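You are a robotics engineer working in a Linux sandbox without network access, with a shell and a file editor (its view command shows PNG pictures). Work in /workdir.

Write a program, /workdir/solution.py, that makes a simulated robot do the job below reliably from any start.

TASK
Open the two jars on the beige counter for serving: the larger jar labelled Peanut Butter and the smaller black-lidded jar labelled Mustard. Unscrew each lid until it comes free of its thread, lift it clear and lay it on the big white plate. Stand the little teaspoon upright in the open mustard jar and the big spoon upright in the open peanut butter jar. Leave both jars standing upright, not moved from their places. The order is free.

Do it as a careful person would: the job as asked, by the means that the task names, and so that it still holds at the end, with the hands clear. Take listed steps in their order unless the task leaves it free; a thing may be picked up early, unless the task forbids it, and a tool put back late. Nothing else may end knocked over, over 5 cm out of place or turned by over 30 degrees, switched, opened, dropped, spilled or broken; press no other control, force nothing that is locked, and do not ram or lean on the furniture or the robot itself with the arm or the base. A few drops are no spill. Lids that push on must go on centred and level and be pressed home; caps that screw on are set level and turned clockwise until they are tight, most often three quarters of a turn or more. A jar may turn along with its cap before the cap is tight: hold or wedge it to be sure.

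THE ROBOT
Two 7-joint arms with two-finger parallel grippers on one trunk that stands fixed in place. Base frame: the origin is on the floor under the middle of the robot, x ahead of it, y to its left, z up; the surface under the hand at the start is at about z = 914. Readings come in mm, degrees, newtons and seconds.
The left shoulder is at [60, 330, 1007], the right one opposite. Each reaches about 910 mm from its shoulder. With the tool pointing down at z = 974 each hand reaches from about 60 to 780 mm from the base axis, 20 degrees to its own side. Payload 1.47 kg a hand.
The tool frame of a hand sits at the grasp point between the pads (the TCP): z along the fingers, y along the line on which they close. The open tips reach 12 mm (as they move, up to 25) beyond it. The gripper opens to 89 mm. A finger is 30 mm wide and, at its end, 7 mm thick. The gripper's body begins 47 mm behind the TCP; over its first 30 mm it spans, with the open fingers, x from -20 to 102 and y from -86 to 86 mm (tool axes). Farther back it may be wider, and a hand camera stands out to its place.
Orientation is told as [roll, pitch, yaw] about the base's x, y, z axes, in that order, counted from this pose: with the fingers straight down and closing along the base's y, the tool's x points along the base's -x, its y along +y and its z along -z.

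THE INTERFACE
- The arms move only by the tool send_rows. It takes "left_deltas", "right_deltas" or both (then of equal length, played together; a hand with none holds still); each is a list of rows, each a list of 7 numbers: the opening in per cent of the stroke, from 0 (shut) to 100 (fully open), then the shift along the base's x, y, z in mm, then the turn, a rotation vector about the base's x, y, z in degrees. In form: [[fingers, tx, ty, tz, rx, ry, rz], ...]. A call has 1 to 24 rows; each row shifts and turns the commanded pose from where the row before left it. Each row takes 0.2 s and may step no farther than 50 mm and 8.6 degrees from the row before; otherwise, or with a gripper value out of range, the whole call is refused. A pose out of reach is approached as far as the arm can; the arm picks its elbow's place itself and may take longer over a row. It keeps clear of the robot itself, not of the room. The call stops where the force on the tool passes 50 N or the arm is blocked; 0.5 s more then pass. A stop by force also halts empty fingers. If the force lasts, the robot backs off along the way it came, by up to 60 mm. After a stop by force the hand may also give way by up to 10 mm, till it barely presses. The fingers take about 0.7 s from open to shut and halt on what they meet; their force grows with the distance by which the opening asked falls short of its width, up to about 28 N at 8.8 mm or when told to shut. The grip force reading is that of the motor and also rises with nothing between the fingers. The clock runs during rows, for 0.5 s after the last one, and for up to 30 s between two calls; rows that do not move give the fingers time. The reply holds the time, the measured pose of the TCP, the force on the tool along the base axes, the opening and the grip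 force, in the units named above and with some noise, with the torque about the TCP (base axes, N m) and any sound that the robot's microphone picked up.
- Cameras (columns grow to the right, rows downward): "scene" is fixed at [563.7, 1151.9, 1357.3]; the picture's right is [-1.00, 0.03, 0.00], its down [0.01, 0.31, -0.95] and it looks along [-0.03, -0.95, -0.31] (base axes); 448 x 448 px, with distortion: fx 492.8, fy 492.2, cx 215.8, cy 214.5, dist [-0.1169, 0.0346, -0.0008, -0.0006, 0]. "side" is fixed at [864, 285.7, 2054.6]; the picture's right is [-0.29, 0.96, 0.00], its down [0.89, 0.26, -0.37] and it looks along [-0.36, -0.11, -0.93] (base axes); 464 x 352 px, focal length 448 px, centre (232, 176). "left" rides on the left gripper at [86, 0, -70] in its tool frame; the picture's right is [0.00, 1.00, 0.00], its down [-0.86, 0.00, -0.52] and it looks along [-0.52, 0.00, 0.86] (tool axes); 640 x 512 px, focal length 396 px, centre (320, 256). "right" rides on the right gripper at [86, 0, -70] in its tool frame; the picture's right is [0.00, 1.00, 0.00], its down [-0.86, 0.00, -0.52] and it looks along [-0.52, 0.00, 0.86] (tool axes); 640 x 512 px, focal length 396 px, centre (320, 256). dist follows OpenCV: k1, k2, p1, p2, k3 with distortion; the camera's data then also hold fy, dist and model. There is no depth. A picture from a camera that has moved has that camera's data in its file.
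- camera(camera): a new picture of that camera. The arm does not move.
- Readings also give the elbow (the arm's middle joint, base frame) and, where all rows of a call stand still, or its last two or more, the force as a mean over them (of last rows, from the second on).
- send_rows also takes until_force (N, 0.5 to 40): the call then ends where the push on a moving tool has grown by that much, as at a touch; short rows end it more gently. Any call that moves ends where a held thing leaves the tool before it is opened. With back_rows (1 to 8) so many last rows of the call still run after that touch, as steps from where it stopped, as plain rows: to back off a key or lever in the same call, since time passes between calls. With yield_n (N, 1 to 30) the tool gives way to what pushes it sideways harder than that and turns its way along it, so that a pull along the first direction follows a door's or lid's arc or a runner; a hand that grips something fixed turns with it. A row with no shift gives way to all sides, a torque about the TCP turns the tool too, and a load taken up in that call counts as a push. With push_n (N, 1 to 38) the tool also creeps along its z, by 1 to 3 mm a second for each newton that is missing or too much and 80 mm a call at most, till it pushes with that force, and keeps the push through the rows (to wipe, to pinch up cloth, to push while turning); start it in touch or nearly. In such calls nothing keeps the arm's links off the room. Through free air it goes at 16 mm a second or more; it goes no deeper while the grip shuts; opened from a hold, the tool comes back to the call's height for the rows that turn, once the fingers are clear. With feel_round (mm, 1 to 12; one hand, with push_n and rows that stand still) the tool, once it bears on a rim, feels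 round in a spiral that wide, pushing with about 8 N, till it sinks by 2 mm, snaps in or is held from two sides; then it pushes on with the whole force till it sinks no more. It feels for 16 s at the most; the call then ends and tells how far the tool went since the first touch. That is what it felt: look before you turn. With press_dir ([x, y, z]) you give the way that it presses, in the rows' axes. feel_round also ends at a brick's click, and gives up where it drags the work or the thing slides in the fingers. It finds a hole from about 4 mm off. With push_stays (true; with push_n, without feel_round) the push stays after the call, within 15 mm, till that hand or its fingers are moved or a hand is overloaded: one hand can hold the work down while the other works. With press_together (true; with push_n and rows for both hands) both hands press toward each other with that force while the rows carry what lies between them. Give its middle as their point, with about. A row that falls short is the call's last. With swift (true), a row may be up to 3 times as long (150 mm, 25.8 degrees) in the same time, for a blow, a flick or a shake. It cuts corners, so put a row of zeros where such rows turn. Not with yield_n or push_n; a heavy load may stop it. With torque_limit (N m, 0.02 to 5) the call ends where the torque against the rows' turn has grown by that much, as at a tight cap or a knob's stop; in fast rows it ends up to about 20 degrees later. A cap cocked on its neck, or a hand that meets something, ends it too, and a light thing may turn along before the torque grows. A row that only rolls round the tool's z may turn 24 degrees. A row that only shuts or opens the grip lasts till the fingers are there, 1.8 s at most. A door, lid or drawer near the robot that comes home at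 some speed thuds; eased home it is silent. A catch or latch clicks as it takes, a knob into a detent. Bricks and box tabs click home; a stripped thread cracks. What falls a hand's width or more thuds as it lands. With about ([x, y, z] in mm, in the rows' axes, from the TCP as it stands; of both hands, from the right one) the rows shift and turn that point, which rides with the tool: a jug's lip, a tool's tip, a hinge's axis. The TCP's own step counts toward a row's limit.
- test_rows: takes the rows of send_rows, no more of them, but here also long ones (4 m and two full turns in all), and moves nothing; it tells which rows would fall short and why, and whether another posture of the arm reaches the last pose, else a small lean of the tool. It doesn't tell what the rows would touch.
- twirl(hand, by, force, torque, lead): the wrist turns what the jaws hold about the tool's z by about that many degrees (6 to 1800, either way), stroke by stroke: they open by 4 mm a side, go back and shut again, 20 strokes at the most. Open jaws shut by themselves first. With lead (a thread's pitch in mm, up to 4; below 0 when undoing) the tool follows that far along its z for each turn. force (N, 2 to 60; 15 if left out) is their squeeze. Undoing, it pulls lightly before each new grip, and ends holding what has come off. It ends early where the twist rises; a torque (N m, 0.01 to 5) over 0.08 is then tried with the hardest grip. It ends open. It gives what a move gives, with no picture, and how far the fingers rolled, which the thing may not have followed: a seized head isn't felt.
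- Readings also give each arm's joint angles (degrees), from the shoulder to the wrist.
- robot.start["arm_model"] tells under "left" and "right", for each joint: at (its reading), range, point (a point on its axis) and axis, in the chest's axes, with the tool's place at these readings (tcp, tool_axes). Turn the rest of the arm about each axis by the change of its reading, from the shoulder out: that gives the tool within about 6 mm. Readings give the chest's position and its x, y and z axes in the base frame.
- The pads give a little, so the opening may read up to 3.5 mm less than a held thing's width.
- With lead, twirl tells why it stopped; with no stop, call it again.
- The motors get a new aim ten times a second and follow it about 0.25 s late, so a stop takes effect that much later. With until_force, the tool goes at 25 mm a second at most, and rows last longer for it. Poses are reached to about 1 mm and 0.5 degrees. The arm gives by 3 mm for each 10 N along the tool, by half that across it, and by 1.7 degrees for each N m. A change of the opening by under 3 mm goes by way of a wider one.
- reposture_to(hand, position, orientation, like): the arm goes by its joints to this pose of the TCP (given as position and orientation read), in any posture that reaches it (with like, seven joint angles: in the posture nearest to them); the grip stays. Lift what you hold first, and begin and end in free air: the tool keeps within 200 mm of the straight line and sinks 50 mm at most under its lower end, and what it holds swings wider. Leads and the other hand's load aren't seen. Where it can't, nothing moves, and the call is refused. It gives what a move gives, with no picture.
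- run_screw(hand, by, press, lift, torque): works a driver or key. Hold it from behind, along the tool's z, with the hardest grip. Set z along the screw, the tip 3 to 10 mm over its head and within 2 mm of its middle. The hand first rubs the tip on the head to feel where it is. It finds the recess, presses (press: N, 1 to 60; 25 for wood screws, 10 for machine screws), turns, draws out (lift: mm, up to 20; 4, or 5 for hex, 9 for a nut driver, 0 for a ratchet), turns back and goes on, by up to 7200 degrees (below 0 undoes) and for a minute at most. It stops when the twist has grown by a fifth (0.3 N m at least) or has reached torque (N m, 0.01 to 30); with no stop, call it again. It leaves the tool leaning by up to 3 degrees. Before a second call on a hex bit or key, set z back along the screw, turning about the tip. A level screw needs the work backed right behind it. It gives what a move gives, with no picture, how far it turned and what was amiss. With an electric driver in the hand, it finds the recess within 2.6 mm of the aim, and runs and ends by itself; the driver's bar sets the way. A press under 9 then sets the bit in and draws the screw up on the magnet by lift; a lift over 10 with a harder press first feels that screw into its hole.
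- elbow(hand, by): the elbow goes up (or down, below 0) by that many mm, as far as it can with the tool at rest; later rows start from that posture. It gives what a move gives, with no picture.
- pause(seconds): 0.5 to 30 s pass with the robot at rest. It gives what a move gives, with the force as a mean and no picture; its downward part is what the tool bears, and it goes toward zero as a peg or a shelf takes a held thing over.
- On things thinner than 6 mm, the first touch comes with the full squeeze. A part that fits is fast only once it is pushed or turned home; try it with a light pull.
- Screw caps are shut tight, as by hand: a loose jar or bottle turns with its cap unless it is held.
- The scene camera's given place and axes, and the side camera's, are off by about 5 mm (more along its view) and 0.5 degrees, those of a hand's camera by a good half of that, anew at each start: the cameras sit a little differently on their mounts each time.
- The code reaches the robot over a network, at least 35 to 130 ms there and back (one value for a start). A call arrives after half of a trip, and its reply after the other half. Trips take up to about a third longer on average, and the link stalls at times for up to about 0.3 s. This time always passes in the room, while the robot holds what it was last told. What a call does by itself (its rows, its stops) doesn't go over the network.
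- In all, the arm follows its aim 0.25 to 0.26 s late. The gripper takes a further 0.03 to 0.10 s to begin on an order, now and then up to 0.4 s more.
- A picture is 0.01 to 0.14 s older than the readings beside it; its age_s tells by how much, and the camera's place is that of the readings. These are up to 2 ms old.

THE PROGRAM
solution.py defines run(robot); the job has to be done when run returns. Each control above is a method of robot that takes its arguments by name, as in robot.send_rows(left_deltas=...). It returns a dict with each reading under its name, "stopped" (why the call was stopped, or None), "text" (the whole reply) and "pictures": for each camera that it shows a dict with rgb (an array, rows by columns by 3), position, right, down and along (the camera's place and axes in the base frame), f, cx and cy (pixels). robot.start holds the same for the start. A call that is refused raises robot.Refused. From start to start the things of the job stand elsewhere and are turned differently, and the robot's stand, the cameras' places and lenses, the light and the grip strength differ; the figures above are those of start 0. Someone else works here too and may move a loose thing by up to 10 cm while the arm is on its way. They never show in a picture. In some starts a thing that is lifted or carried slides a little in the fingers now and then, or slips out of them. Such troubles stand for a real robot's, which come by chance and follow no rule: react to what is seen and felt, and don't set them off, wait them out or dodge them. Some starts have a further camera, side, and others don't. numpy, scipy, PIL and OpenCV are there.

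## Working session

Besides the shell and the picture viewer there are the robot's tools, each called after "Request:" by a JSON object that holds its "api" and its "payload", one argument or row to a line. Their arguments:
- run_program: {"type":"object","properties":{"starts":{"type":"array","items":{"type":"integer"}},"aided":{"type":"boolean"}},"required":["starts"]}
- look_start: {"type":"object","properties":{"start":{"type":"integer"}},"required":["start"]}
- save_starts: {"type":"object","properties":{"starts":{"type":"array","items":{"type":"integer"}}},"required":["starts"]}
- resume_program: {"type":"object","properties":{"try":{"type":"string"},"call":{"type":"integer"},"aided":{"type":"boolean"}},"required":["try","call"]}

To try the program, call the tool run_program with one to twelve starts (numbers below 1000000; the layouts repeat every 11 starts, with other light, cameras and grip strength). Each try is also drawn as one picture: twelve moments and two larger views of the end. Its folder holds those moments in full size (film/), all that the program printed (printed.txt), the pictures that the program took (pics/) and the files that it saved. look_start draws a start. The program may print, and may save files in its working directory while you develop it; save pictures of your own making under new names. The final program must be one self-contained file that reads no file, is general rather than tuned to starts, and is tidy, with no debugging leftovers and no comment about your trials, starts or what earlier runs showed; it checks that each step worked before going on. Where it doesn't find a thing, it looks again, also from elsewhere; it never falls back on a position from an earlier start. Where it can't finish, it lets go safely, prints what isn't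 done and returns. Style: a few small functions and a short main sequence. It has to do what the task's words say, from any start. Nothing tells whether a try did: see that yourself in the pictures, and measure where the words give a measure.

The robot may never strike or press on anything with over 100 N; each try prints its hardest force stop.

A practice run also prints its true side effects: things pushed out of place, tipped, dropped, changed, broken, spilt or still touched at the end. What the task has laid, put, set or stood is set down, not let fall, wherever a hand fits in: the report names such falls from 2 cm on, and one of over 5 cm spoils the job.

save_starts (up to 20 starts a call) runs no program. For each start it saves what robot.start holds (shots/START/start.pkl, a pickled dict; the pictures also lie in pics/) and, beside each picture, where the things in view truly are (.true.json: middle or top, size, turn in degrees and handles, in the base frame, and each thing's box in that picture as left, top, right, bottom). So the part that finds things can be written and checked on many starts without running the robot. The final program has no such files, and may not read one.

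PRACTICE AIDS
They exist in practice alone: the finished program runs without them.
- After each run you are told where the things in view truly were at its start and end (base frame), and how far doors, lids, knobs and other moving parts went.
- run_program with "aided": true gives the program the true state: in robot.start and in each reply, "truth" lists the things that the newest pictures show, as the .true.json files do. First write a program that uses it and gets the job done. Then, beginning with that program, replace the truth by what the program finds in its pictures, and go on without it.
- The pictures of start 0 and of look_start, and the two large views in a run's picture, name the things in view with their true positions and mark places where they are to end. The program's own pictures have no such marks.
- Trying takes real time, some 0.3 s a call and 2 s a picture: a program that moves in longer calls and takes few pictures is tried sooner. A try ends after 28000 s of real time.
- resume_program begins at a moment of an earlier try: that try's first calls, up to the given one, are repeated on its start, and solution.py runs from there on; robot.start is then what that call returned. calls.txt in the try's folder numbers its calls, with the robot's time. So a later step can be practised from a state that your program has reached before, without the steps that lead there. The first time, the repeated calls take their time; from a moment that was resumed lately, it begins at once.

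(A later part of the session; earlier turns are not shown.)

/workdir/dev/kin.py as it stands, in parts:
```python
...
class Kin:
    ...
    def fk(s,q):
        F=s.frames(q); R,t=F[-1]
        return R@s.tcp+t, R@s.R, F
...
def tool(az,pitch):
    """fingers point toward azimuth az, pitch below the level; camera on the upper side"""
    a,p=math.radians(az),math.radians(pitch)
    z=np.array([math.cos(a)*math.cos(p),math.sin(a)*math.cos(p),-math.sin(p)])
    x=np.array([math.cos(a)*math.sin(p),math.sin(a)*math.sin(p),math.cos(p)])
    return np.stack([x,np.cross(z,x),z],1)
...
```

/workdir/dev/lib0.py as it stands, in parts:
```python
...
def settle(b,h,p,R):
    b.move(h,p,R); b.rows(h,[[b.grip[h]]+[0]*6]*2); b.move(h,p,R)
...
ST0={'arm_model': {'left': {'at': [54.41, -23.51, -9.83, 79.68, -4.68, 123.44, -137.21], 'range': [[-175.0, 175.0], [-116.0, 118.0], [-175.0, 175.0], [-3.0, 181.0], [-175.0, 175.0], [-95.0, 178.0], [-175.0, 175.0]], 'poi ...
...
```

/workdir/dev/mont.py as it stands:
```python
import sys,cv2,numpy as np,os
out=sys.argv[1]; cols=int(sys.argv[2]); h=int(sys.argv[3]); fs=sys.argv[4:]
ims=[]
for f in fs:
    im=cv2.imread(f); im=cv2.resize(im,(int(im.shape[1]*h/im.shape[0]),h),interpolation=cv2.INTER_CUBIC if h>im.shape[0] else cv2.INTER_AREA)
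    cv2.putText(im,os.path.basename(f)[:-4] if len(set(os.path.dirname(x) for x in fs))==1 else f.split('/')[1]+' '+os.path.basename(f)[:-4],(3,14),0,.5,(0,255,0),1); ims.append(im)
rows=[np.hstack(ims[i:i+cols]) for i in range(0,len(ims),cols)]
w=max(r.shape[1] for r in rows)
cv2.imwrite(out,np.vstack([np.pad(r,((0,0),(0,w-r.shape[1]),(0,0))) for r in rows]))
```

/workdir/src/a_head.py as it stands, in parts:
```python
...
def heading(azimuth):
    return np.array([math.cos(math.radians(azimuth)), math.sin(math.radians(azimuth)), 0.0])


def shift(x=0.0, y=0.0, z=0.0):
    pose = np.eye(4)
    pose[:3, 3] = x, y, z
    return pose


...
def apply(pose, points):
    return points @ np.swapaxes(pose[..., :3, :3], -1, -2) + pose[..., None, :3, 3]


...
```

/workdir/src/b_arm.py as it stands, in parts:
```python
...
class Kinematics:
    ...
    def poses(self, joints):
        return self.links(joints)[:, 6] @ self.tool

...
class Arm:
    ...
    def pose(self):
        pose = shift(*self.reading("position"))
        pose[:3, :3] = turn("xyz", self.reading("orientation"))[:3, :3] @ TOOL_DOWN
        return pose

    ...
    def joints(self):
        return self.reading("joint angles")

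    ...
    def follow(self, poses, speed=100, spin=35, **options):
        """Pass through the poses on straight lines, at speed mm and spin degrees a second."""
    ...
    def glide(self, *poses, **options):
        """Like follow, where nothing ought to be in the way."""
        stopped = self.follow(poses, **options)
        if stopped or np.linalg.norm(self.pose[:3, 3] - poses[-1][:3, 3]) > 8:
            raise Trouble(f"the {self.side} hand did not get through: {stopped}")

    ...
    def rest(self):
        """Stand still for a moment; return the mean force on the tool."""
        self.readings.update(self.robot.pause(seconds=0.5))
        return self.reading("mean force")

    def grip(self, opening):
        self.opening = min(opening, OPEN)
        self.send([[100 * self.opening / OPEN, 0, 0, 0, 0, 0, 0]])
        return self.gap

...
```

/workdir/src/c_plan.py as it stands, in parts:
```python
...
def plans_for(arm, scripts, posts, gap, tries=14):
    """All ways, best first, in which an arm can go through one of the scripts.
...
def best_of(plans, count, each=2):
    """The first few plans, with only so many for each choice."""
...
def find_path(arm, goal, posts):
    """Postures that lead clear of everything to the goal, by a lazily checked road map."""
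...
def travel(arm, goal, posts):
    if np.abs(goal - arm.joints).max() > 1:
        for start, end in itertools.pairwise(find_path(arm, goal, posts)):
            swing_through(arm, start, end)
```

```bash
cd /workdir; sed -n 85,135p runs/011_start0/calls.txt; cat runs/011_start0/printed.txt | cut -c1-330 | head -60
```

```text
85 93.6 s send_rows
86 95.0 s send_rows
87 96.0 s pause
88 97.4 s reposture_to
89 98.4 s reposture_to
90 99.3 s reposture_to
91 100.9 s reposture_to
92 102.2 s reposture_to
93 103.4 s reposture_to
94 105.2 s send_rows
95 106.0 s send_rows
96 107.0 s send_rows
97 107.8 s send_rows
98 107.8 s camera
99 110.3 s send_rows
100 111.1 s send_rows
101 112.3 s send_rows
102 113.3 s send_rows
103 113.3 s camera
104 114.9 s reposture_to
105 116.2 s reposture_to
106 117.5 s reposture_to
107 118.3 s send_rows
108 119.2 s send_rows
109 120.0 s send_rows
110 120.1 s camera
111 122.8 s reposture_to
112 125.8 s reposture_to
113 128.3 s reposture_to
114 128.4 s camera
115 130.0 s send_rows
116 131.6 s send_rows
117 133.2 s send_rows
118 134.8 s send_rows
119 136.3 s send_rows
120 137.9 s send_rows
121 139.5 s send_rows
122 141.1 s send_rows
123 142.7 s send_rows
124 144.2 s send_rows
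125 144.3 s camera
126 144.4 s camera
127 145.6 s send_rows
128 147.4 s send_rows
129 151.0 s pause
130 154.6 s pause
131 158.1 s pause
132 158.2 s camera
133 158.3 s camera
 t 103.4 right [452.9, -58.9, 1092.4] [-0.1, -15.1, 21.1] F [-0.4, 0.5, 0.4] M [0.01, -0.02, 0.0] gap 88.9 0.0 q [53.3, -12.4, -15.1, 113.4, -8.5, 64.4, -160.2] stop None dt 1.0
touch [452.47471262 -59.25301613 942.03043133] t 110.3 right [452.2, -59.1, 942.1] [0.2, -15.1, 20.9] F [0.6, 0.1, -0.4] M [0.01, -0.01, 0.02] gap 26.9 0.3 q [51.6, -6.6, -15.6, 133.0, -8.6, 38.9, -159.1] stop stopped in row 9 (right hand): the force on the tool changed by as much as was asked; the commanded pose now lies on the
grip t 112.3 right [452.5, -58.8, 944.3] [0.3, -15.2, 20.9] F [0.1, 0.6, 2.7] M [0.01, 0.0, 0.03] gap 0.1 22.3 q [51.6, -6.8, -15.6, 132.8, -8.5, 39.2, -159.1] stop None dt 1.9
[('tea', [488.0, -45.0, 921.0], 23.0, 2, [913.0, 929.0])]
up t 113.3 right [452.0, -58.4, 958.9] [0.4, -15.4, 20.9] F [-0.1, -1.1, 0.3] M [-0.01, 0.04, -0.04] gap 0.1 22.9 q [51.4, -8.0, -15.1, 131.6, -8.6, 41.5, -159.1] stop stopped in row 3 (right hand): the held thing left the tool; the commanded pose is now the measured one dt 1.4
[('tea', [488.0, -45.0, 921.0], 23.0, 5, [913.0, 929.0])]
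[-9.76343843e+01  8.12838085e-15  4.89686352e+01]
over t 120.0 right [403.1, -168.8, 1122.7] [0.1, 75.2, -99.7] F [-0.3, 0.5, -1.3] M [0.03, -0.02, -0.03] gap 0.1 22.5 q [-0.1, -30.9, -10.0, 144.9, 72.2, 80.9, -112.9] stop None dt 0.8
[('tea', [488.0, -45.0, 921.0], 23.0, 5, [913.0, 929.0])]
in t 130.0 right [401.7, -168.8, 1112.2] [0.0, 75.2, -99.8] F [0.9, 0.0, -0.4] M [-0.01, -0.01, 0.0] gap 0.1 22.4 q [0.0, -30.6, -10.1, 146.2, 72.4, 80.5, -114.4] stop None dt 1.6
[('tea', [488.0, -45.0, 921.0], 23.0, 5, [913.0, 929.0])] [('mus', [371.0, -185.0, 957.0], 122.0, 0, [914.0, 1000.0])]
in t 131.6 right [401.8, -168.6, 1101.9] [0.0, 75.2, -99.8] F [-0.3, -0.3, 0.9] M [-0.02, -0.01, -0.02] gap 0.1 23.0 q [0.1, -29.9, -10.3, 147.2, 72.7, 80.1, -116.0] stop None dt 1.6
[('tea', [488.0, -45.0, 921.0], 23.0, 5, [913.0, 929.0])] [('mus', [371.0, -185.0, 957.0], 122.0, 0, [914.0, 1000.0])]
in t 133.2 right [402.0, -168.6, 1092.1] [0.1, 75.2, -99.7] F [0.3, 1.1, 0.1] M [-0.03, 0.01, -0.03] gap 0.1 22.6 q [0.2, -29.1, -10.4, 147.9, 72.9, 79.7, -117.6] stop None dt 1.4
[('tea', [488.0, -45.0, 921.0], 23.0, 5, [913.0, 929.0])] [('mus', [371.0, -185.0, 957.0], 122.0, 0, [914.0, 1000.0])]
in t 134.8 right [402.1, -168.3, 1081.8] [-0.1, 75.2, -99.8] F [-0.3, -0.5, 0.3] M [0.02, 0.01, 0.0] gap 0.1 22.8 q [0.3, -28.3, -10.5, 148.7, 73.2, 79.4, -119.2] stop None dt 1.6
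[('tea', [488.0, -45.0, 921.0], 23.0, 5, [913.0, 929.0])] [('mus', [371.0, -185.0, 957.0], 122.0, 0, [914.0, 1000.0])]
in t 136.3 right [402.5, -168.5, 1071.0] [0.0, 75.2, -99.8] F [-0.4, -0.8, 0.2] M [0.03, -0.01, -0.02] gap 0.1 22.5 q [0.4, -27.3, -10.7, 149.5, 73.6, 79.0, -121.0] stop None dt 1.2
[('tea', [488.0, -45.0, 921.0], 23.0, 5, [913.0, 929.0])] [('mus', [371.0, -185.0, 957.0], 122.0, 0, [914.0, 1000.0])]
in t 137.9 right [401.9, -168.9, 1061.1] [0.0, 75.2, -100.3] F [-0.2, -0.7, 0.4] M [0.01, -0.05, 0.04] gap 0.1 22.5 q [0.5, -26.8, -10.8, 150.6, 74.1, 78.3, -122.5] stop None dt 1.4
[('tea', [488.0, -45.0, 921.0], 23.0, 5, [913.0, 929.0])] [('mus', [371.0, -185.0, 957.0], 122.0, 0, [914.0, 1000.0])]
in t 139.5 right [402.3, -167.7, 1051.5] [-0.1, 75.2, -100.4] F [0.3, -0.1, 0.7] M [-0.03, 0.0, -0.02] gap 0.1 23.1 q [0.7, -25.8, -10.8, 151.3, 74.7, 77.8, -124.1] stop None dt 1.5
[('tea', [488.0, -45.0, 921.0], 23.0, 5, [913.0, 929.0])] [('mus', [371.0, -185.0, 957.0], 122.0, 0, [914.0, 1000.0])]
in t 141.1 right [402.2, -168.6, 1042.6] [-0.1, 75.2, -100.4] F [-0.2, -0.6, 0.5] M [0.0, -0.01, 0.0] gap 0.1 22.7 q [0.7, -24.8, -11.0, 151.8, 74.9, 77.6, -125.6] stop None dt 1.4
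[('tea', [488.0, -45.0, 921.0], 23.0, 5, [913.0, 929.0])] [('mus', [371.0, -185.0, 957.0], 122.0, 0, [914.0, 1000.0])]
in t 142.7 right [402.1, -168.6, 1032.7] [-0.2, 75.2, -100.4] F [-0.6, -0.5, 0.5] M [0.0, -0.01, 0.0] gap 0.1 22.6 q [0.8, -23.6, -11.2, 152.3, 75.3, 77.4, -127.4] stop None dt 1.7
[('tea', [488.0, -45.0, 921.0], 23.0, 5, [913.0, 929.0])] [('mus', [371.0, -185.0, 957.0], 122.0, 0, [914.0, 1000.0])]
in t 144.2 right [401.5, -168.2, 1022.3] [-0.1, 75.2, -100.4] F [0.4, 0.6, -0.7] M [-0.01, -0.03, -0.02] gap 0.1 23.0 q [1.0, -22.4, -11.4, 153.0, 75.8, 77.1, -129.3] stop None dt 1.4
[('tea', [488.0, -45.0, 921.0], 23.0, 5, [913.0, 929.0])] [('mus', [371.0, -185.0, 957.0], 122.0, 0, [914.0, 1000.0])]
[('tea', [488.0, -45.0, 921.0], 23.0, 5, [913.0, 929.0])]
[('tea', [488.0, -45.0, 921.0], 23.0, 5, [913.0, 929.0])]
[('tea', [488.0, -45.0, 921.0], 23.0, 5, [913.0, 929.0])]
[('tea', [488.0, -45.0, 921.0], 23.0, 5, [913.0, 929.0])]
[('tea', [488.0, -45.0, 921.0], 23.0, 5, [913.0, 929.0])]
```

```bash
cd /workdir; cat > dev/load.py <<'E'
import glob,sys,pickle,json,types
def load(upto='z'):
    src=''.join(open(f).read() for f in sorted(glob.glob('/workdir/src/*.py')) if f.split('/')[-1][0]<=upto)
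    open('/tmp/sol_mod.py','w').write(src)
    sys.path.insert(0,'/tmp')
    import sol_mod
    return sol_mod
def truth(s):
    th={}
    for f in glob.glob(f'/workdir/shots/{s}/pics/*.true.json'):
        for t in json.load(open(f))['things']:
            n=t['name']
            if n=='lid': n='black lid' if t['size'][0]<60 else 'orange lid'
            th[n]=t
    return th
E
cat > dev/t2.py <<'E'
import sys,time; sys.path.insert(0,'dev')
from load import *
S=load('c'); import numpy as np, kin
st=pickle.load(open('shots/0/start.pkl','rb'))
print(np.abs(S.aim(33,20)[:3,:3]-kin.tool(33,20)).max())
class R: start=st
rd=dict(st)
L=S.Arm(R,'left',rd); Rr=S.Arm(R,'right',rd); L.other=Rr; Rr.other=L
for a in (L,Rr):
    k=kin.Kin(st,a.side); q=np.array([[10,20,30,60,20,50,10.]])
    print(a.model.poses(q)[0,:3,3],k.fk(q)[0], a.pose.round(2), a.model.poses(a.joints[None]).round(2))
posts=[(407,-148,30,89),(521,149,39,113),(736,91,135,25)]
t=time.time()
sc={az:(0,[S.shift(407,-148,914+48)@S.aim(az,10)@S.shift(z=d) for d in(-90,-45,-6)]) for az in range(0,360,15)}
for a in (L,Rr):
    P=S.plans_for(a,sc,posts[1:],89); print(time.time()-t,len(P))
    for p in S.best_of(P,6,1): print(p.choice,round(p.room),round(p.cost,1),p.joints[-1].round())
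    t=time.time(); path=S.find_path(a,P[0].joints[0],posts); print(path.round(),time.time()-t)
E
python dev/t2.py
```

```text
1.6653345369377348e-16
[ 610.58759975  -95.59919399 1342.12572762] [[ 610.58759975  -95.59919399 1342.12572762]] [[-1.0000e+00  0.0000e+00  0.0000e+00  2.6550e+02]
 [ 0.0000e+00  1.0000e+00  0.0000e+00  1.7970e+02]
 [ 0.0000e+00  0.0000e+00 -1.0000e+00  1.3025e+03]
 [ 0.0000e+00  0.0000e+00  0.0000e+00  1.0000e+00]] [[[-1.00000e+00  0.00000e+00  0.00000e+00  2.65420e+02]
  [ 0.00000e+00  1.00000e+00  0.00000e+00  1.79300e+02]
  [-0.00000e+00  0.00000e+00 -1.00000e+00  1.30262e+03]
  [ 0.00000e+00  0.00000e+00  0.00000e+00  1.00000e+00]]]
[ 610.62721569   95.57269058 1341.93878152] [[ 610.62721569   95.57269058 1341.93878152]] [[-1.0000e+00  0.0000e+00  0.0000e+00  3.0920e+02]
 [ 0.0000e+00  1.0000e+00  0.0000e+00 -8.4600e+01]
 [-0.0000e+00  0.0000e+00 -1.0000e+00  1.2531e+03]
 [ 0.0000e+00  0.0000e+00  0.0000e+00  1.0000e+00]] [[[-1.00000e+00  0.00000e+00  0.00000e+00  3.08850e+02]
  [ 0.00000e+00  1.00000e+00  0.00000e+00 -8.44600e+01]
  [-0.00000e+00  0.00000e+00 -1.00000e+00  1.25323e+03]
  [ 0.00000e+00  0.00000e+00  0.00000e+00  1.00000e+00]]]
0.14565443992614746 37
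270 9 2.2 [  39.   12.   -0.  129.  115.   59. -145.]
15 9 3.6 [ 77.  30.   2. 103. -81.  86. 133.]
30 9 3.7 [ 92.  43. -19.  85. -61.  91. 126.]
345 9 3.8 [  87.   13.  -17.  127. -110.   58.  144.]
285 9 4.6 [  42.    7.    4.  134.  139.   48. -155.]
0 9 4.8 [  50.   23.   29.  117. -100.   82.  136.]
[[  54.  -24.  -10.   80.   -5.  123. -137.]
 [  28.  -13.  -12.  120.   33.   84. -141.]
 [  34.  -10.   -5.  136.   99.   61. -126.]
 [  33.    2.   -5.  139.  106.   65. -142.]] 0.12430334091186523
0.27419567108154297 84
105 9 1.1 [  -0.    9.   -9.  132.   65.   98. -146.]
90 9 1.2 [   7.   -1.  -18.  146.   76.   88. -145.]
120 9 1.2 [   4.   19.  -11.  119.   57.  108. -147.]
135 9 1.4 [   5.   28.   -8.  105.   49.  117. -148.]
75 9 1.5 [ -15.  -13.    6.  158.   90.   79. -145.]
150 9 1.8 [  -4.   36.   10.   92.   38.  121. -145.]
[[  39.  -14.    4.   82.    1.  111. -136.]
 [  -7.    5.  -15.  119.   60.  114. -133.]
 [  -7.   14.  -14.  123.   58.  107. -146.]] 0.06504321098327637
```

```bash
cd /workdir; cat > dev/build.sh <<'E'
#!/bin/bash
# build.sh UPTO_LETTER [extra files...]  -> solution.py
u=$1; shift
out=/workdir/solution.py; : > $out
for f in /workdir/src/*.py; do b=$(basename $f); [[ ! "${b:0:1}" > "$u" ]] && cat $f >> $out; done
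for f in "$@"; do cat $f >> $out; done
python -m py_compile $out
E
chmod +x dev/build.sh
grep '^ST0' dev/lib0.py > dev/st0.py
cat > dev/exp.py <<'E'
def setup(robot):
    if 'arm_model' not in robot.start:
        robot.start.update(ST0)
    rd=dict(robot.start); rd.update(robot.pause(seconds=0.5))
    L=Arm(robot,'left',rd); R=Arm(robot,'right',rd); L.other=R; R.other=L
    return L,R
def T(a,n): return [(t['name'][:4],t['centre'],t['yaw'],t['tilt'],t['foot_top_z']) for t in a.readings['truth'] if t['name'].startswith(n)]
def show(a,tag=''):
    d=a.readings; h=a.side
    print(tag,'t',d['time'],h,d[h+'_position'],d[h+'_orientation'],'F',d[h+'_wrist_force'],'M',d[h+'_moment'],'gap',d[h+'_finger_gap'],d[h+'_finger_force'],'stop',(d['stopped'] or '')[:90],flush=True)
def goto(a,pose,posts):
    p=plans_for(a,{0:(0,[pose])},posts,a.gap,40)[0]; travel(a,p.joints[0],posts)
def cam(a):
    o=a.robot.camera(camera=a.side); a.readings['truth']=o['truth']; return o['pictures'][a.side]
E
cat > dev/e1.py <<'E'
def run(robot):
    L,R=setup(robot); print(L.readings.keys())
    posts=[(371,-185,30,89),(521,149,39,113),(736,91,135,25)]
    print(T(L,''))
    goto(L,shift(450,350,1200)@aim(180,90),posts)
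    c=np.array([487,-46,914.]); u=heading(21); t=8
    Rg=aim(201,90+t); corner=np.array([15,0,25.])
    G=shift(*(c-26*u))@Rg@shift(*-corner)
    goto(R,shift(z=100)@G,posts); R.grip(26)
    R.glide(shift(z=6)@G,speed=80); R.settle(shift(z=6)@G); cam(R)
    R.follow([shift(z=-6)@G],speed=5,until_force=3); show(R,'touch %s'%G[:3,3])
    R.grip(0); show(R,'grip'); print(T(R,'tea'))
    R.follow([shift(z=100)@R.commanded],speed=60); show(R,'up'); cam(R); print(T(R,'tea'))
    if R.gap<1: return
    tip=apply(np.linalg.inv(G),(c+70*u+[0,0,6])[None])[0]; print(tip)
    top=np.array([371,-185,1000.])
    I=shift(*top)@aim(60,t)@shift(*-tip)
    R.load=[(*tip,15)]
    goto(R,shift(z=40)@I,posts); R.glide(shift(z=15)@I);R.settle(shift(z=15)@I); show(R,'over'); cam(R); print(T(R,'tea'))
    goto(L,shift(500,-30,1090)@aim(230,5),posts); cam(L); print(T(R,'tea'))
    for i in range(10):
        s=R.follow([shift(z=-10)@R.commanded],speed=15,until_force=6); show(R,'in'); print(R.rest(),T(R,'tea'),T(R,'mus'))
        if s: break
    cam(R); cam(L)
    R.grip(30); print(T(R,'tea'))
    R.follow([R.commanded@shift(z=-60)]); print(T(R,'tea'))
    for i in range(3):
        R.readings.update(robot.pause(seconds=4)); print(T(R,'tea'))
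    cam(R); cam(L)
E
dev/build.sh c dev/st0.py dev/exp.py dev/e1.py
```

```text
(no output)
```

Request:
{"api": "resume_program", "payload": {
  "try": "011_start0",
  "call": 87,
  "aided": true
}}

```text
start 0: the program ran to its end; ended at 173 s after 53 calls; force stops 0; side effects: none; picture: runs/012_start0/film.png
truly, at the start (base frame, mm): peanut butter jar middle [521.0, 149.0, 969.0], turned -130.0 degrees; dinner plate middle [736.0, 91.0, 926.0], turned 0.0 degrees; mustard jar middle [407.0, -148.0, 957.0], turned 129.0 degrees; teaspoon middle [487.0, -46.0, 921.0], turned 21.0 degrees; spoon middle [629.0, 481.0, 923.0], turned 67.0 degrees; lid middle [407.0, -148.0, 997.0], turned 129.0 degrees; lid middle [521.0, 149.0, 1017.0], turned -130.0 degrees
truly, at the end (base frame, mm): peanut butter jar middle [521.0, 149.0, 969.0], turned -130.0 degrees; dinner plate middle [736.0, 91.0, 926.0], turned 0.0 degrees; mustard jar middle [407.0, -147.0, 957.0], turned 129.0 degrees; teaspoon middle [370.0, -120.0, 921.0], turned -96.0 degrees; spoon middle [629.0, 481.0, 923.0], turned 67.0 degrees; lid middle [521.0, 149.0, 1017.0], turned -130.0 degrees; salt shaker middle [682.0, -200.0, 958.0], turned -90.0 degrees; lid middle [691.0, 111.0, 927.0], turned 89.0 degrees
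must', [407.0, -147.0, 957.0], 129.0, 0, [914.0, 1000.0])]
in t 137.1 right [360.9, -202.9, 1069.6] [0.1, 82.2, -119.9] F [-0.7, 0.9, -0.2] M [-0.02, -0.01, -0.01] gap 7.4 27.8 stop 
[-0.16  0.15 -0.13] [('teas', [371.0, -185.0, 1055.0], 58.0, 90, [985.0, 1125.0])] [('must', [407.0, -147.0, 957.0], 129.0, 0, [914.0, 1000.0])]
in t 139.6 right [360.8, -202.7, 1059.8] [0.0, 82.2, -119.9] F [-0.8, -0.2, -0.5] M [0.02, 0.01, 0.02] gap 7.4 27.7 stop 
[-0.05  0.14 -0.2 ] [('teas', [371.0, -186.0, 1046.0], 56.0, 90, [976.0, 1115.0])] [('must', [407.0, -147.0, 957.0], 129.0, 0, [914.0, 1000.0])]
in t 142.1 right [360.4, -202.9, 1049.9] [0.0, 82.2, -119.9] F [0.3, 0.0, 0.0] M [0.0, -0.02, -0.02] gap 7.4 27.9 stop 
[-0.04 -0.06 -0.34] [('teas', [370.0, -186.0, 1036.0], 58.0, 90, [966.0, 1106.0])] [('must', [407.0, -147.0, 957.0], 129.0, 0, [914.0, 1000.0])]
in t 144.5 right [360.6, -202.9, 1039.9] [-0.1, 82.2, -120.0] F [0.1, 0.4, 0.1] M [0.0, -0.03, -0.03] gap 7.4 27.7 stop 
[-0.2  -0.15 -0.09] [('teas', [370.0, -186.0, 1026.0], 58.0, 90, [956.0, 1095.0])] [('must', [407.0, -147.0, 957.0], 129.0, 0, [914.0, 1000.0])]
in t 147.0 right [360.5, -203.2, 1029.1] [0.3, 82.1, -119.7] F [0.4, 0.6, -0.9] M [-0.02, -0.03, -0.02] gap 7.4 28.1 stop 
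[ 0.02  0.   -0.31] [('teas', [371.0, -186.0, 1015.0], 57.0, 90, [945.0, 1085.0])] [('must', [407.0, -147.0, 957.0], 129.0, 0, [914.0, 1000.0])]
in t 149.8 right [360.7, -203.2, 1019.7] [0.1, 82.2, -119.8] F [0.1, -0.1, 0.3] M [0.02, -0.01, -0.01] gap 7.4 27.6 stop 
[-0.35  0.09 -0.08] [('teas', [371.0, -186.0, 1005.0], 57.0, 90, [936.0, 1075.0])] [('must', [407.0, -147.0, 957.0], 129.0, 0, [914.0, 1000.0])]
in t 152.6 right [360.5, -203.6, 1008.3] [-0.1, 82.2, -120.0] F [0.3, -0.4, -0.4] M [-0.02, 0.03, -0.02] gap 7.4 27.8 stop 
[ 0.2  -0.1   0.02] [('teas', [371.0, -186.0, 994.0], 57.0, 90, [924.0, 1064.0])] [('must', [407.0, -147.0, 957.0], 129.0, 0, [914.0, 1000.0])]
in t 155.3 right [359.5, -203.5, 999.0] [0.1, 82.2, -119.8] F [0.7, 0.6, 0.0] M [0.0, -0.04, 0.0] gap 7.4 27.4 stop 
[-0.09 -0.09 -0.09] [('teas', [370.0, -186.0, 985.0], 57.0, 90, [915.0, 1055.0])] [('must', [407.0, -147.0, 957.0], 129.0, 0, [914.0, 1000.0])]
[('teas', [370.0, -120.0, 921.0], -96.0, 18, [910.0, 933.0])]
[('teas', [370.0, -120.0, 921.0], -96.0, 18, [910.0, 933.0])]
[('teas', [370.0, -120.0, 921.0], -96.0, 18, [910.0, 933.0])]
[('teas', [370.0, -120.0, 921.0], -96.0, 18, [910.0, 933.0])]
[('teas', [370.0, -120.0, 921.0], -96.0, 18, [910.0, 933.0])]
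```

```bash
cd /workdir; head -12 runs/012_start0/printed.txt | cut -c1-600; sed -i 's/371,-185/407,-147/g; s/aim(60,t)/aim(80,t)/; s/shift(500,-30,1090)/shift(520,0,1090)/' dev/e1.py; dev/build.sh c dev/st0.py dev/exp.py dev/e1.py
```

```text
dict_keys(['stopped', 'text', 'time', 'left_position', 'left_orientation', 'left_wrist_force', 'left_mean force', 'left_moment', 'left_finger_gap', 'left_finger_force', 'left_joint angles', 'left_elbow', 'right_position', 'right_orientation', 'right_wrist_force', 'right_mean force', 'right_moment', 'right_finger_gap', 'right_finger_force', 'right_joint angles', 'right_elbow', 'chest position', 'chest axes', 'truth', 'pictures', 'arm_model'])
[('pean', [521.0, 149.0, 969.0], -130.0, 0, [914.0, 1024.0]), ('dinn', [736.0, 91.0, 926.0], 0.0, 0, [914.0, 939.0]), ('must', [407.0, -147.0, 957.0], 129.0, 0, [914.0, 1000.0]), ('teas', [487.0, -46.0, 921.0], 21.0, 0, [914.0, 928.0]), ('spoo', [629.0, 481.0, 923.0], 67.0, 0, [914.0, 932.0]), ('lid', [521.0, 149.0, 1017.0], -130.0, 0, [1007.0, 1027.0]), ('salt', [682.0, -200.0, 958.0], -90.0, 0, [914.0, 1002.0]), ('lid', [691.0, 111.0, 927.0], 89.0, 0, [920.0, 933.0])]
touch [473.34610013 -51.2412411  940.84429823] t 117.1 right [473.3, -51.2, 941.1] [-0.1, -8.1, 21.1] F [1.0, 0.6, 1.1] M [-0.03, 0.01, -0.02] gap 25.7 0.1 stop stopped in row 8 (right hand): the force on the tool changed by as much as was asked; the 
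grip t 118.3 right [473.3, -51.2, 941.1] [-0.1, -8.1, 21.1] F [0.0, -0.4, -0.6] M [0.0, 0.01, 0.03] gap 7.4 27.7 stop 
[('teas', [487.0, -46.0, 921.0], 21.0, 1, [914.0, 929.0])]
up t 120.7 right [473.1, -51.4, 1041.8] [-0.1, -8.0, 21.1] F [-0.3, -0.4, -0.3] M [0.01, -0.01, 0.0] gap 7.4 28.1 stop 
[('teas', [486.0, -46.0, 1022.0], 21.0, 1, [1014.0, 1029.0])]
[-8.09007732e+01  2.84217094e-14  3.24190093e+01]
over t 126.6 right [360.2, -203.0, 1100.2] [0.3, 82.2, -119.7] F [-0.2, -0.6, -0.9] M [0.0, 0.01, -0.04] gap 7.4 28.0 stop 
[('teas', [370.0, -186.0, 1086.0], 60.0, 90, [1016.0, 1155.0])]
[('teas', [370.0, -186.0, 1085.0], 60.0, 90, [1015.0, 1154.0])]
in t 132.2 right [360.2, -203.5, 1088.8] [0.0, 82.2, -119.9] F [-0.4, -0.3, -0.5] M [-0.01, 0.0, -0.01] gap 7.4 27.6 stop 
```

Request:
{"api": "resume_program", "payload": {
  "try": "011_start0",
  "call": 87,
  "aided": true
}}

```text
start 0: the program ran to its end; ended at 172 s after 52 calls; force stops 0; side effects: none; picture: runs/013_start0/film.png
truly, at the start (base frame, mm): peanut butter jar middle [521.0, 149.0, 969.0], turned -130.0 degrees; dinner plate middle [736.0, 91.0, 926.0], turned 0.0 degrees; mustard jar middle [407.0, -148.0, 957.0], turned 129.0 degrees; teaspoon middle [487.0, -46.0, 921.0], turned 21.0 degrees; spoon middle [629.0, 481.0, 923.0], turned 67.0 degrees; lid middle [407.0, -148.0, 997.0], turned 129.0 degrees; lid middle [521.0, 149.0, 1017.0], turned -130.0 degrees
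truly, at the end (base frame, mm): peanut butter jar middle [521.0, 149.0, 969.0], turned -130.0 degrees; dinner plate middle [736.0, 91.0, 926.0], turned 0.0 degrees; mustard jar middle [406.0, -162.0, 957.0], turned 130.0 degrees; teaspoon middle [406.0, -155.0, 981.0], turned -100.0 degrees; spoon middle [629.0, 481.0, 923.0], turned 67.0 degrees; lid middle [521.0, 149.0, 1017.0], turned -130.0 degrees; lid middle [691.0, 111.0, 927.0], turned 89.0 degrees; salt shaker middle [682.0, -200.0, 958.0], turned -90.0 degrees
101.1] F [-0.6, -0.4, -0.9] M [0.03, 0.0, -0.02] gap 7.5 27.8 stop 
[-0.11 -0.11  0.05] [('teas', [407.0, -148.0, 1066.0], 167.0, 90, [996.0, 1136.0])] [('must', [407.0, -147.0, 957.0], 129.0, 0, [914.0, 1000.0])]
in t 138.9 right [403.9, -166.9, 1069.3] [-1.4, 82.0, -101.1] F [-0.7, 0.1, -0.7] M [0.01, 0.04, 0.0] gap 7.5 27.5 stop 
[ 0.16  0.05 -0.25] [('teas', [407.0, -147.0, 1055.0], 167.0, 90, [985.0, 1125.0])] [('must', [407.0, -147.0, 957.0], 129.0, 0, [914.0, 1000.0])]
in t 141.4 right [403.9, -167.4, 1059.5] [-1.5, 82.0, -101.3] F [0.7, -0.3, -0.8] M [-0.01, -0.01, 0.01] gap 7.1 27.6 stop 
[-0.1   0.25 -0.35] [('teas', [407.0, -148.0, 1046.0], 167.0, 90, [976.0, 1116.0])] [('must', [407.0, -147.0, 957.0], 129.0, 0, [914.0, 1000.0])]
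in t 143.8 right [403.4, -167.3, 1050.4] [-1.3, 82.0, -101.0] F [-0.1, -0.5, 0.4] M [-0.03, 0.01, 0.0] gap 7.1 27.7 stop 
[ 0.15 -0.09 -0.23] [('teas', [406.0, -148.0, 1037.0], 167.0, 90, [967.0, 1107.0])] [('must', [407.0, -147.0, 957.0], 129.0, 0, [914.0, 1000.0])]
in t 146.3 right [403.3, -167.2, 1039.4] [-1.5, 82.0, -101.3] F [-0.8, -0.2, -0.3] M [0.0, 0.03, 0.03] gap 7.1 27.7 stop 
[-0.11 -0.11  0.15] [('teas', [407.0, -148.0, 1026.0], 167.0, 90, [956.0, 1096.0])] [('must', [407.0, -147.0, 957.0], 129.0, 0, [914.0, 1000.0])]
in t 148.7 right [403.2, -168.1, 1029.4] [-1.4, 82.0, -101.2] F [0.5, 0.3, -1.4] M [-0.03, -0.01, 0.0] gap 7.1 27.7 stop 
[ 0.05 -0.11 -0.26] [('teas', [407.0, -149.0, 1016.0], 166.0, 90, [946.0, 1086.0])] [('must', [407.0, -147.0, 957.0], 129.0, 0, [914.0, 1000.0])]
in t 151.2 right [403.5, -167.1, 1020.0] [-1.5, 82.0, -101.3] F [-0.3, 0.7, -0.2] M [-0.01, 0.0, -0.02] gap 7.1 27.7 stop 
[ 0.06  0.22 -0.3 ] [('teas', [407.0, -147.0, 1007.0], 166.0, 90, [937.0, 1077.0])] [('must', [407.0, -147.0, 957.0], 129.0, 0, [914.0, 1000.0])]
in t 153.7 right [403.8, -168.0, 1015.6] [-0.1, 82.2, -99.8] F [-0.2, 0.9, 1.1] M [0.01, 0.02, 0.03] gap 7.1 28.0 stop stopped in row 4 (right hand): the force on the tool changed by as much as was asked; the 
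[ 0.22 -0.19  0.37] [('teas', [407.0, -148.0, 1003.0], 152.0, 90, [933.0, 1073.0])] [('must', [407.0, -147.0, 957.0], 129.0, 0, [914.0, 1000.0])]
[('teas', [410.0, -134.0, 985.0], -104.0, 74, [916.0, 1054.0])]
[('teas', [406.0, -155.0, 981.0], -100.0, 65, [914.0, 1047.0])]
[('teas', [406.0, -155.0, 981.0], -100.0, 65, [914.0, 1047.0])]
[('teas', [406.0, -155.0, 981.0], -100.0, 65, [914.0, 1047.0])]
[('teas', [406.0, -155.0, 981.0], -100.0, 65, [914.0, 1047.0])]
```

```bash
cd /workdir; ls runs/013_start0/pics | tail -20; python dev/mont.py dev/a.png 3 480 $(ls runs/013_start0/pics/*.png | tail -6)
```

```text
122_right.json
122_right.png
127_right.json
127_right.png
132_right.json
132_right.png
137_left.json
137_left.png
159_right.json
159_right.png
160_left.json
160_left.png
168_right.json
168_right.png
169_left.json
169_left.png
```

View /workdir/dev/a.png

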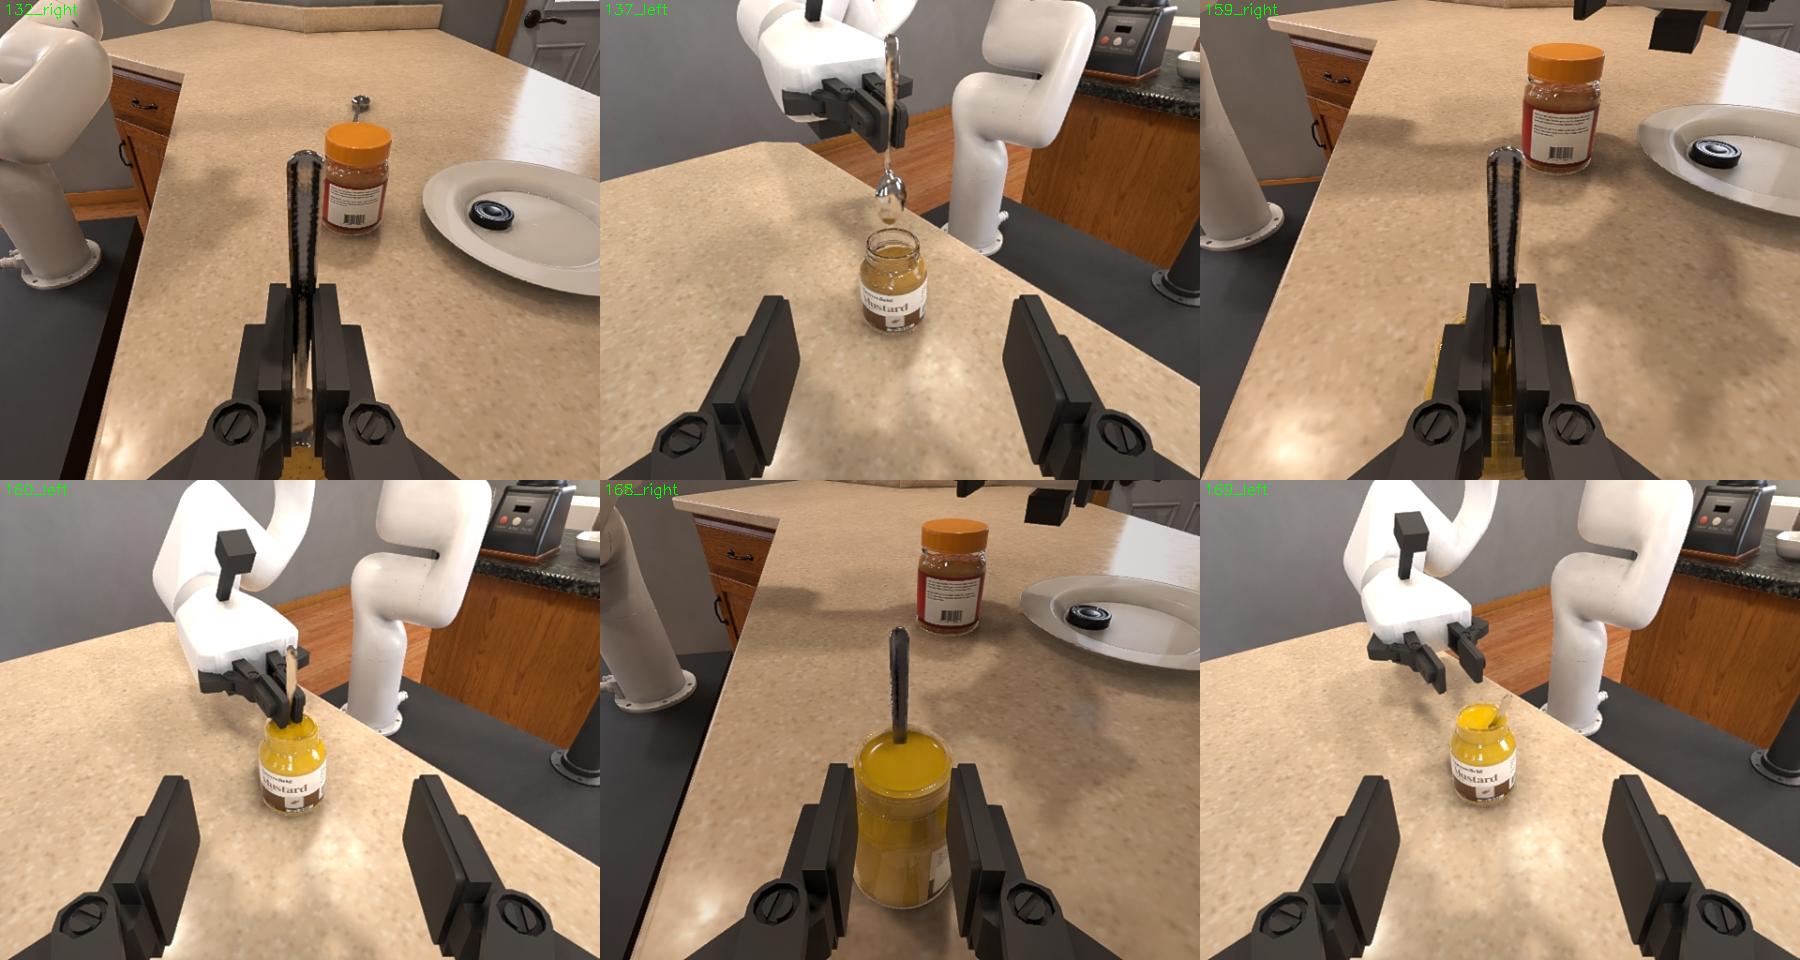

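```bash
cd /workdir; cat > dev/e1.py <<'E'
def run(robot):
    L,R=setup(robot)
    posts=[(407,-147,30,89),(521,149,39,113),(736,91,135,25)]
    goto(L,shift(450,350,1200)@aim(180,90),posts)
    c=np.array([487,-46,914.]); u=heading(21); t=0
    Rg=aim(201,90+t); corner=np.array([-15,0,25.])
    G=shift(*(c-17*u))@Rg@shift(*-corner)
    goto(R,shift(z=100)@G,posts); cam(R); R.grip(26)
    R.glide(shift(z=6)@G,speed=80); R.settle(shift(z=6)@G)
    R.follow([shift(z=-6)@G],speed=5,until_force=3); show(R,'touch %s'%G[:3,3])
    R.grip(0); show(R,'grip'); print(T(R,'tea'))
    R.follow([shift(z=100)@R.commanded],speed=60); show(R,'up'); cam(R); print(T(R,'tea'))
    if R.gap<1: return
    tip=apply(np.linalg.inv(G),(c+70*u+[0,0,6])[None])[0]; print(tip)
    top=np.array([407,-147,1000.])
    I=shift(*top)@aim(80,t)@shift(*-tip)
    R.load=[(*tip,15)]
    goto(R,shift(z=40)@I,posts); R.glide(shift(z=15)@I);R.settle(shift(z=15)@I); show(R,'over'); cam(R); print(T(R,'tea'))
    goto(L,shift(520,-100,1110)@aim(190,15),posts); cam(L); print(T(R,'tea'))
    s=R.follow([shift(z=-45)@I],speed=20,until_force=3); show(R,'in'); print(T(R,'tea'),T(R,'mus')); cam(L)
    J=shift(*(top+[0,0,-72]+6*heading(80)))@aim(80,t+3)@shift(*-tip)
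    s=R.follow([J,shift(z=-20)@J],speed=10,until_force=2); show(R,'in'); print(T(R,'tea'),T(R,'mus'))
    print(R.rest()); cam(L)
    R.grip(14); print(T(R,'tea')); R.grip(30); print(T(R,'tea'))
    R.follow([shift(z=5)@R.commanded@shift(z=-70)]); print(T(R,'tea'),T(R,'mus'))
    for i in range(2):
        R.readings.update(robot.pause(seconds=4)); print(T(R,'tea'))
    cam(R); cam(L); R.load=()
    posts[0]=(407,-147,52,150)
    L.grip(0)
    for k,r in enumerate((40,60,70,76,82,88,96,110,125)):
        P=shift(*(np.array([736,91,945.])+r*heading(100)))@aim(10,80)@shift(15,0,-24.3)
        if not k: goto(L,shift(z=60)@P,posts)
        L.glide(P); L.follow([shift(z=-30)@P],speed=10,until_force=2); print(r,apply(L.pose,np.array([[-15,0,24.3]])),L.rest()); L.glide(P)
E
dev/build.sh c dev/st0.py dev/exp.py dev/e1.py
```

```text
(no output)
```

Request:
{"api": "resume_program", "payload": {
  "try": "011_start0",
  "call": 87,
  "aided": true
}}

```text
start 0: the program crashed; ended at 127 s after 22 calls; force stops 0; side effects: teaspoon is still touched; picture: runs/014_start0/film.png
truly, at the start (base frame, mm): peanut butter jar middle [521.0, 149.0, 969.0], turned -130.0 degrees; dinner plate middle [736.0, 91.0, 926.0], turned 0.0 degrees; mustard jar middle [407.0, -148.0, 957.0], turned 129.0 degrees; teaspoon middle [487.0, -46.0, 921.0], turned 21.0 degrees; spoon middle [629.0, 481.0, 923.0], turned 67.0 degrees; lid middle [407.0, -148.0, 997.0], turned 129.0 degrees; lid middle [521.0, 149.0, 1017.0], turned -130.0 degrees
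truly, at the end (base frame, mm): peanut butter jar middle [521.0, 149.0, 969.0], turned -130.0 degrees; dinner plate middle [736.0, 91.0, 926.0], turned 0.0 degrees; mustard jar middle [407.0, -147.0, 957.0], turned 129.0 degrees; teaspoon middle [408.0, -149.0, 1085.0], turned 16.0 degrees; spoon middle [629.0, 481.0, 923.0], turned 67.0 degrees; lid middle [521.0, 149.0, 1017.0], turned -130.0 degrees; salt shaker middle [682.0, -200.0, 958.0], turned -90.0 degrees; lid middle [691.0, 111.0, 927.0], turned 89.0 degrees
touch [457.12542635 -57.46777439 939.        ] t 117.5 right [457.2, -57.6, 939.0] [0.1, 0.0, 20.8] F [0.2, -0.1, 1.0] M [-0.02, -0.04, 0.03] gap 25.5 0.7 stop stopped in row 11 (right hand): the force on the tool changed by as much as was asked; the
grip t 118.5 right [457.2, -57.6, 939.1] [0.1, -0.1, 20.8] F [0.6, -0.6, 0.7] M [0.0, -0.04, -0.03] gap 8.5 28.2 stop 
[('teas', [487.0, -46.0, 921.0], 21.0, 1, [914.0, 929.0])]
up t 120.9 right [456.7, -57.6, 1039.2] [0.1, 0.0, 20.8] F [-0.1, 0.6, -0.3] M [0.01, 0.0, -0.01] gap 8.5 27.7 stop 
[('teas', [487.0, -46.0, 1021.0], 21.0, 2, [1013.0, 1029.0])]
[-102.    0.   19.]
over t 127.2 right [404.2, -166.5, 1117.1] [59.2, 89.9, -40.8] F [0.7, -0.7, 0.2] M [0.03, 0.03, 0.01] gap 8.5 27.3 stop 
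[('teas', [408.0, -149.0, 1085.0], 16.0, 90, [1015.0, 1155.0])]
Traceback (most recent call last):
  File "solution.py", line 467, in run
    goto(L,shift(520,-100,1110)@aim(190,15),posts); cam(L); print(T(R,'tea'))
    ~~~~^^^^^^^^^^^^^^^^^^^^^^^^^^^^^^^^^^^^^^^^^^
  File "solution.py", line 446, in goto
    p=plans_for(a,{0:(0,[pose])},posts,a.gap,40)[0]; travel(a,p.joints[0],posts)
      ~~~~~~~~~~~~~~~~~~~~~~~~~~~~~~~~~~~~~~~~~~^^^
IndexError: list index out of range
```

```bash
cd /workdir; cat runs/014_start0/printed.txt | cut -c1-260; python dev/mont.py dev/a.png 3 400 $(ls runs/014_start0/pics/*.png | tail -8)
```

```text
touch [457.12542635 -57.46777439 939.        ] t 117.5 right [457.2, -57.6, 939.0] [0.1, 0.0, 20.8] F [0.2, -0.1, 1.0] M [-0.02, -0.04, 0.03] gap 25.5 0.7 stop stopped in row 11 (right hand): the force on the tool changed by as much as was asked; the
grip t 118.5 right [457.2, -57.6, 939.1] [0.1, -0.1, 20.8] F [0.6, -0.6, 0.7] M [0.0, -0.04, -0.03] gap 8.5 28.2 stop 
[('teas', [487.0, -46.0, 921.0], 21.0, 1, [914.0, 929.0])]
up t 120.9 right [456.7, -57.6, 1039.2] [0.1, 0.0, 20.8] F [-0.1, 0.6, -0.3] M [0.01, 0.0, -0.01] gap 8.5 27.7 stop 
[('teas', [487.0, -46.0, 1021.0], 21.0, 2, [1013.0, 1029.0])]
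[-102.    0.   19.]
over t 127.2 right [404.2, -166.5, 1117.1] [59.2, 89.9, -40.8] F [0.7, -0.7, 0.2] M [0.03, 0.03, 0.01] gap 8.5 27.3 stop 
[('teas', [408.0, -149.0, 1085.0], 16.0, 90, [1015.0, 1155.0])]
Traceback (most recent call last):
  File "solution.py", line 467, in run
    goto(L,shift(520,-100,1110)@aim(190,15),posts); cam(L); print(T(R,'tea'))
    ~~~~^^^^^^^^^^^^^^^^^^^^^^^^^^^^^^^^^^^^^^^^^^
  File "solution.py", line 446, in goto
    p=plans_for(a,{0:(0,[pose])},posts,a.gap,40)[0]; travel(a,p.joints[0],posts)
      ~~~~~~~~~~~~~~~~~~~~~~~~~~~~~~~~~~~~~~~~~~^^^
IndexError: list index out of range
```

View /workdir/dev/a.png

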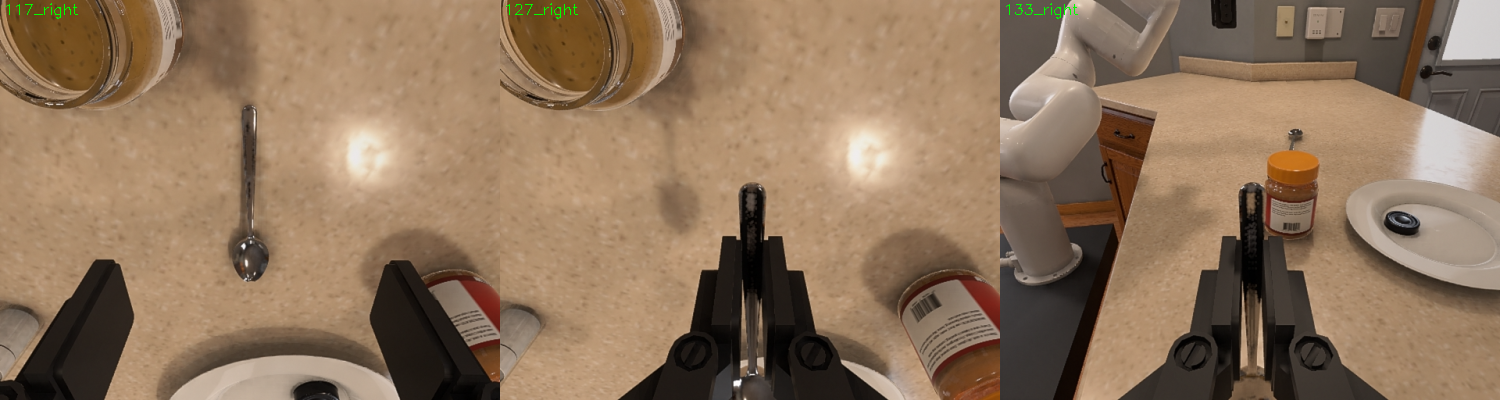

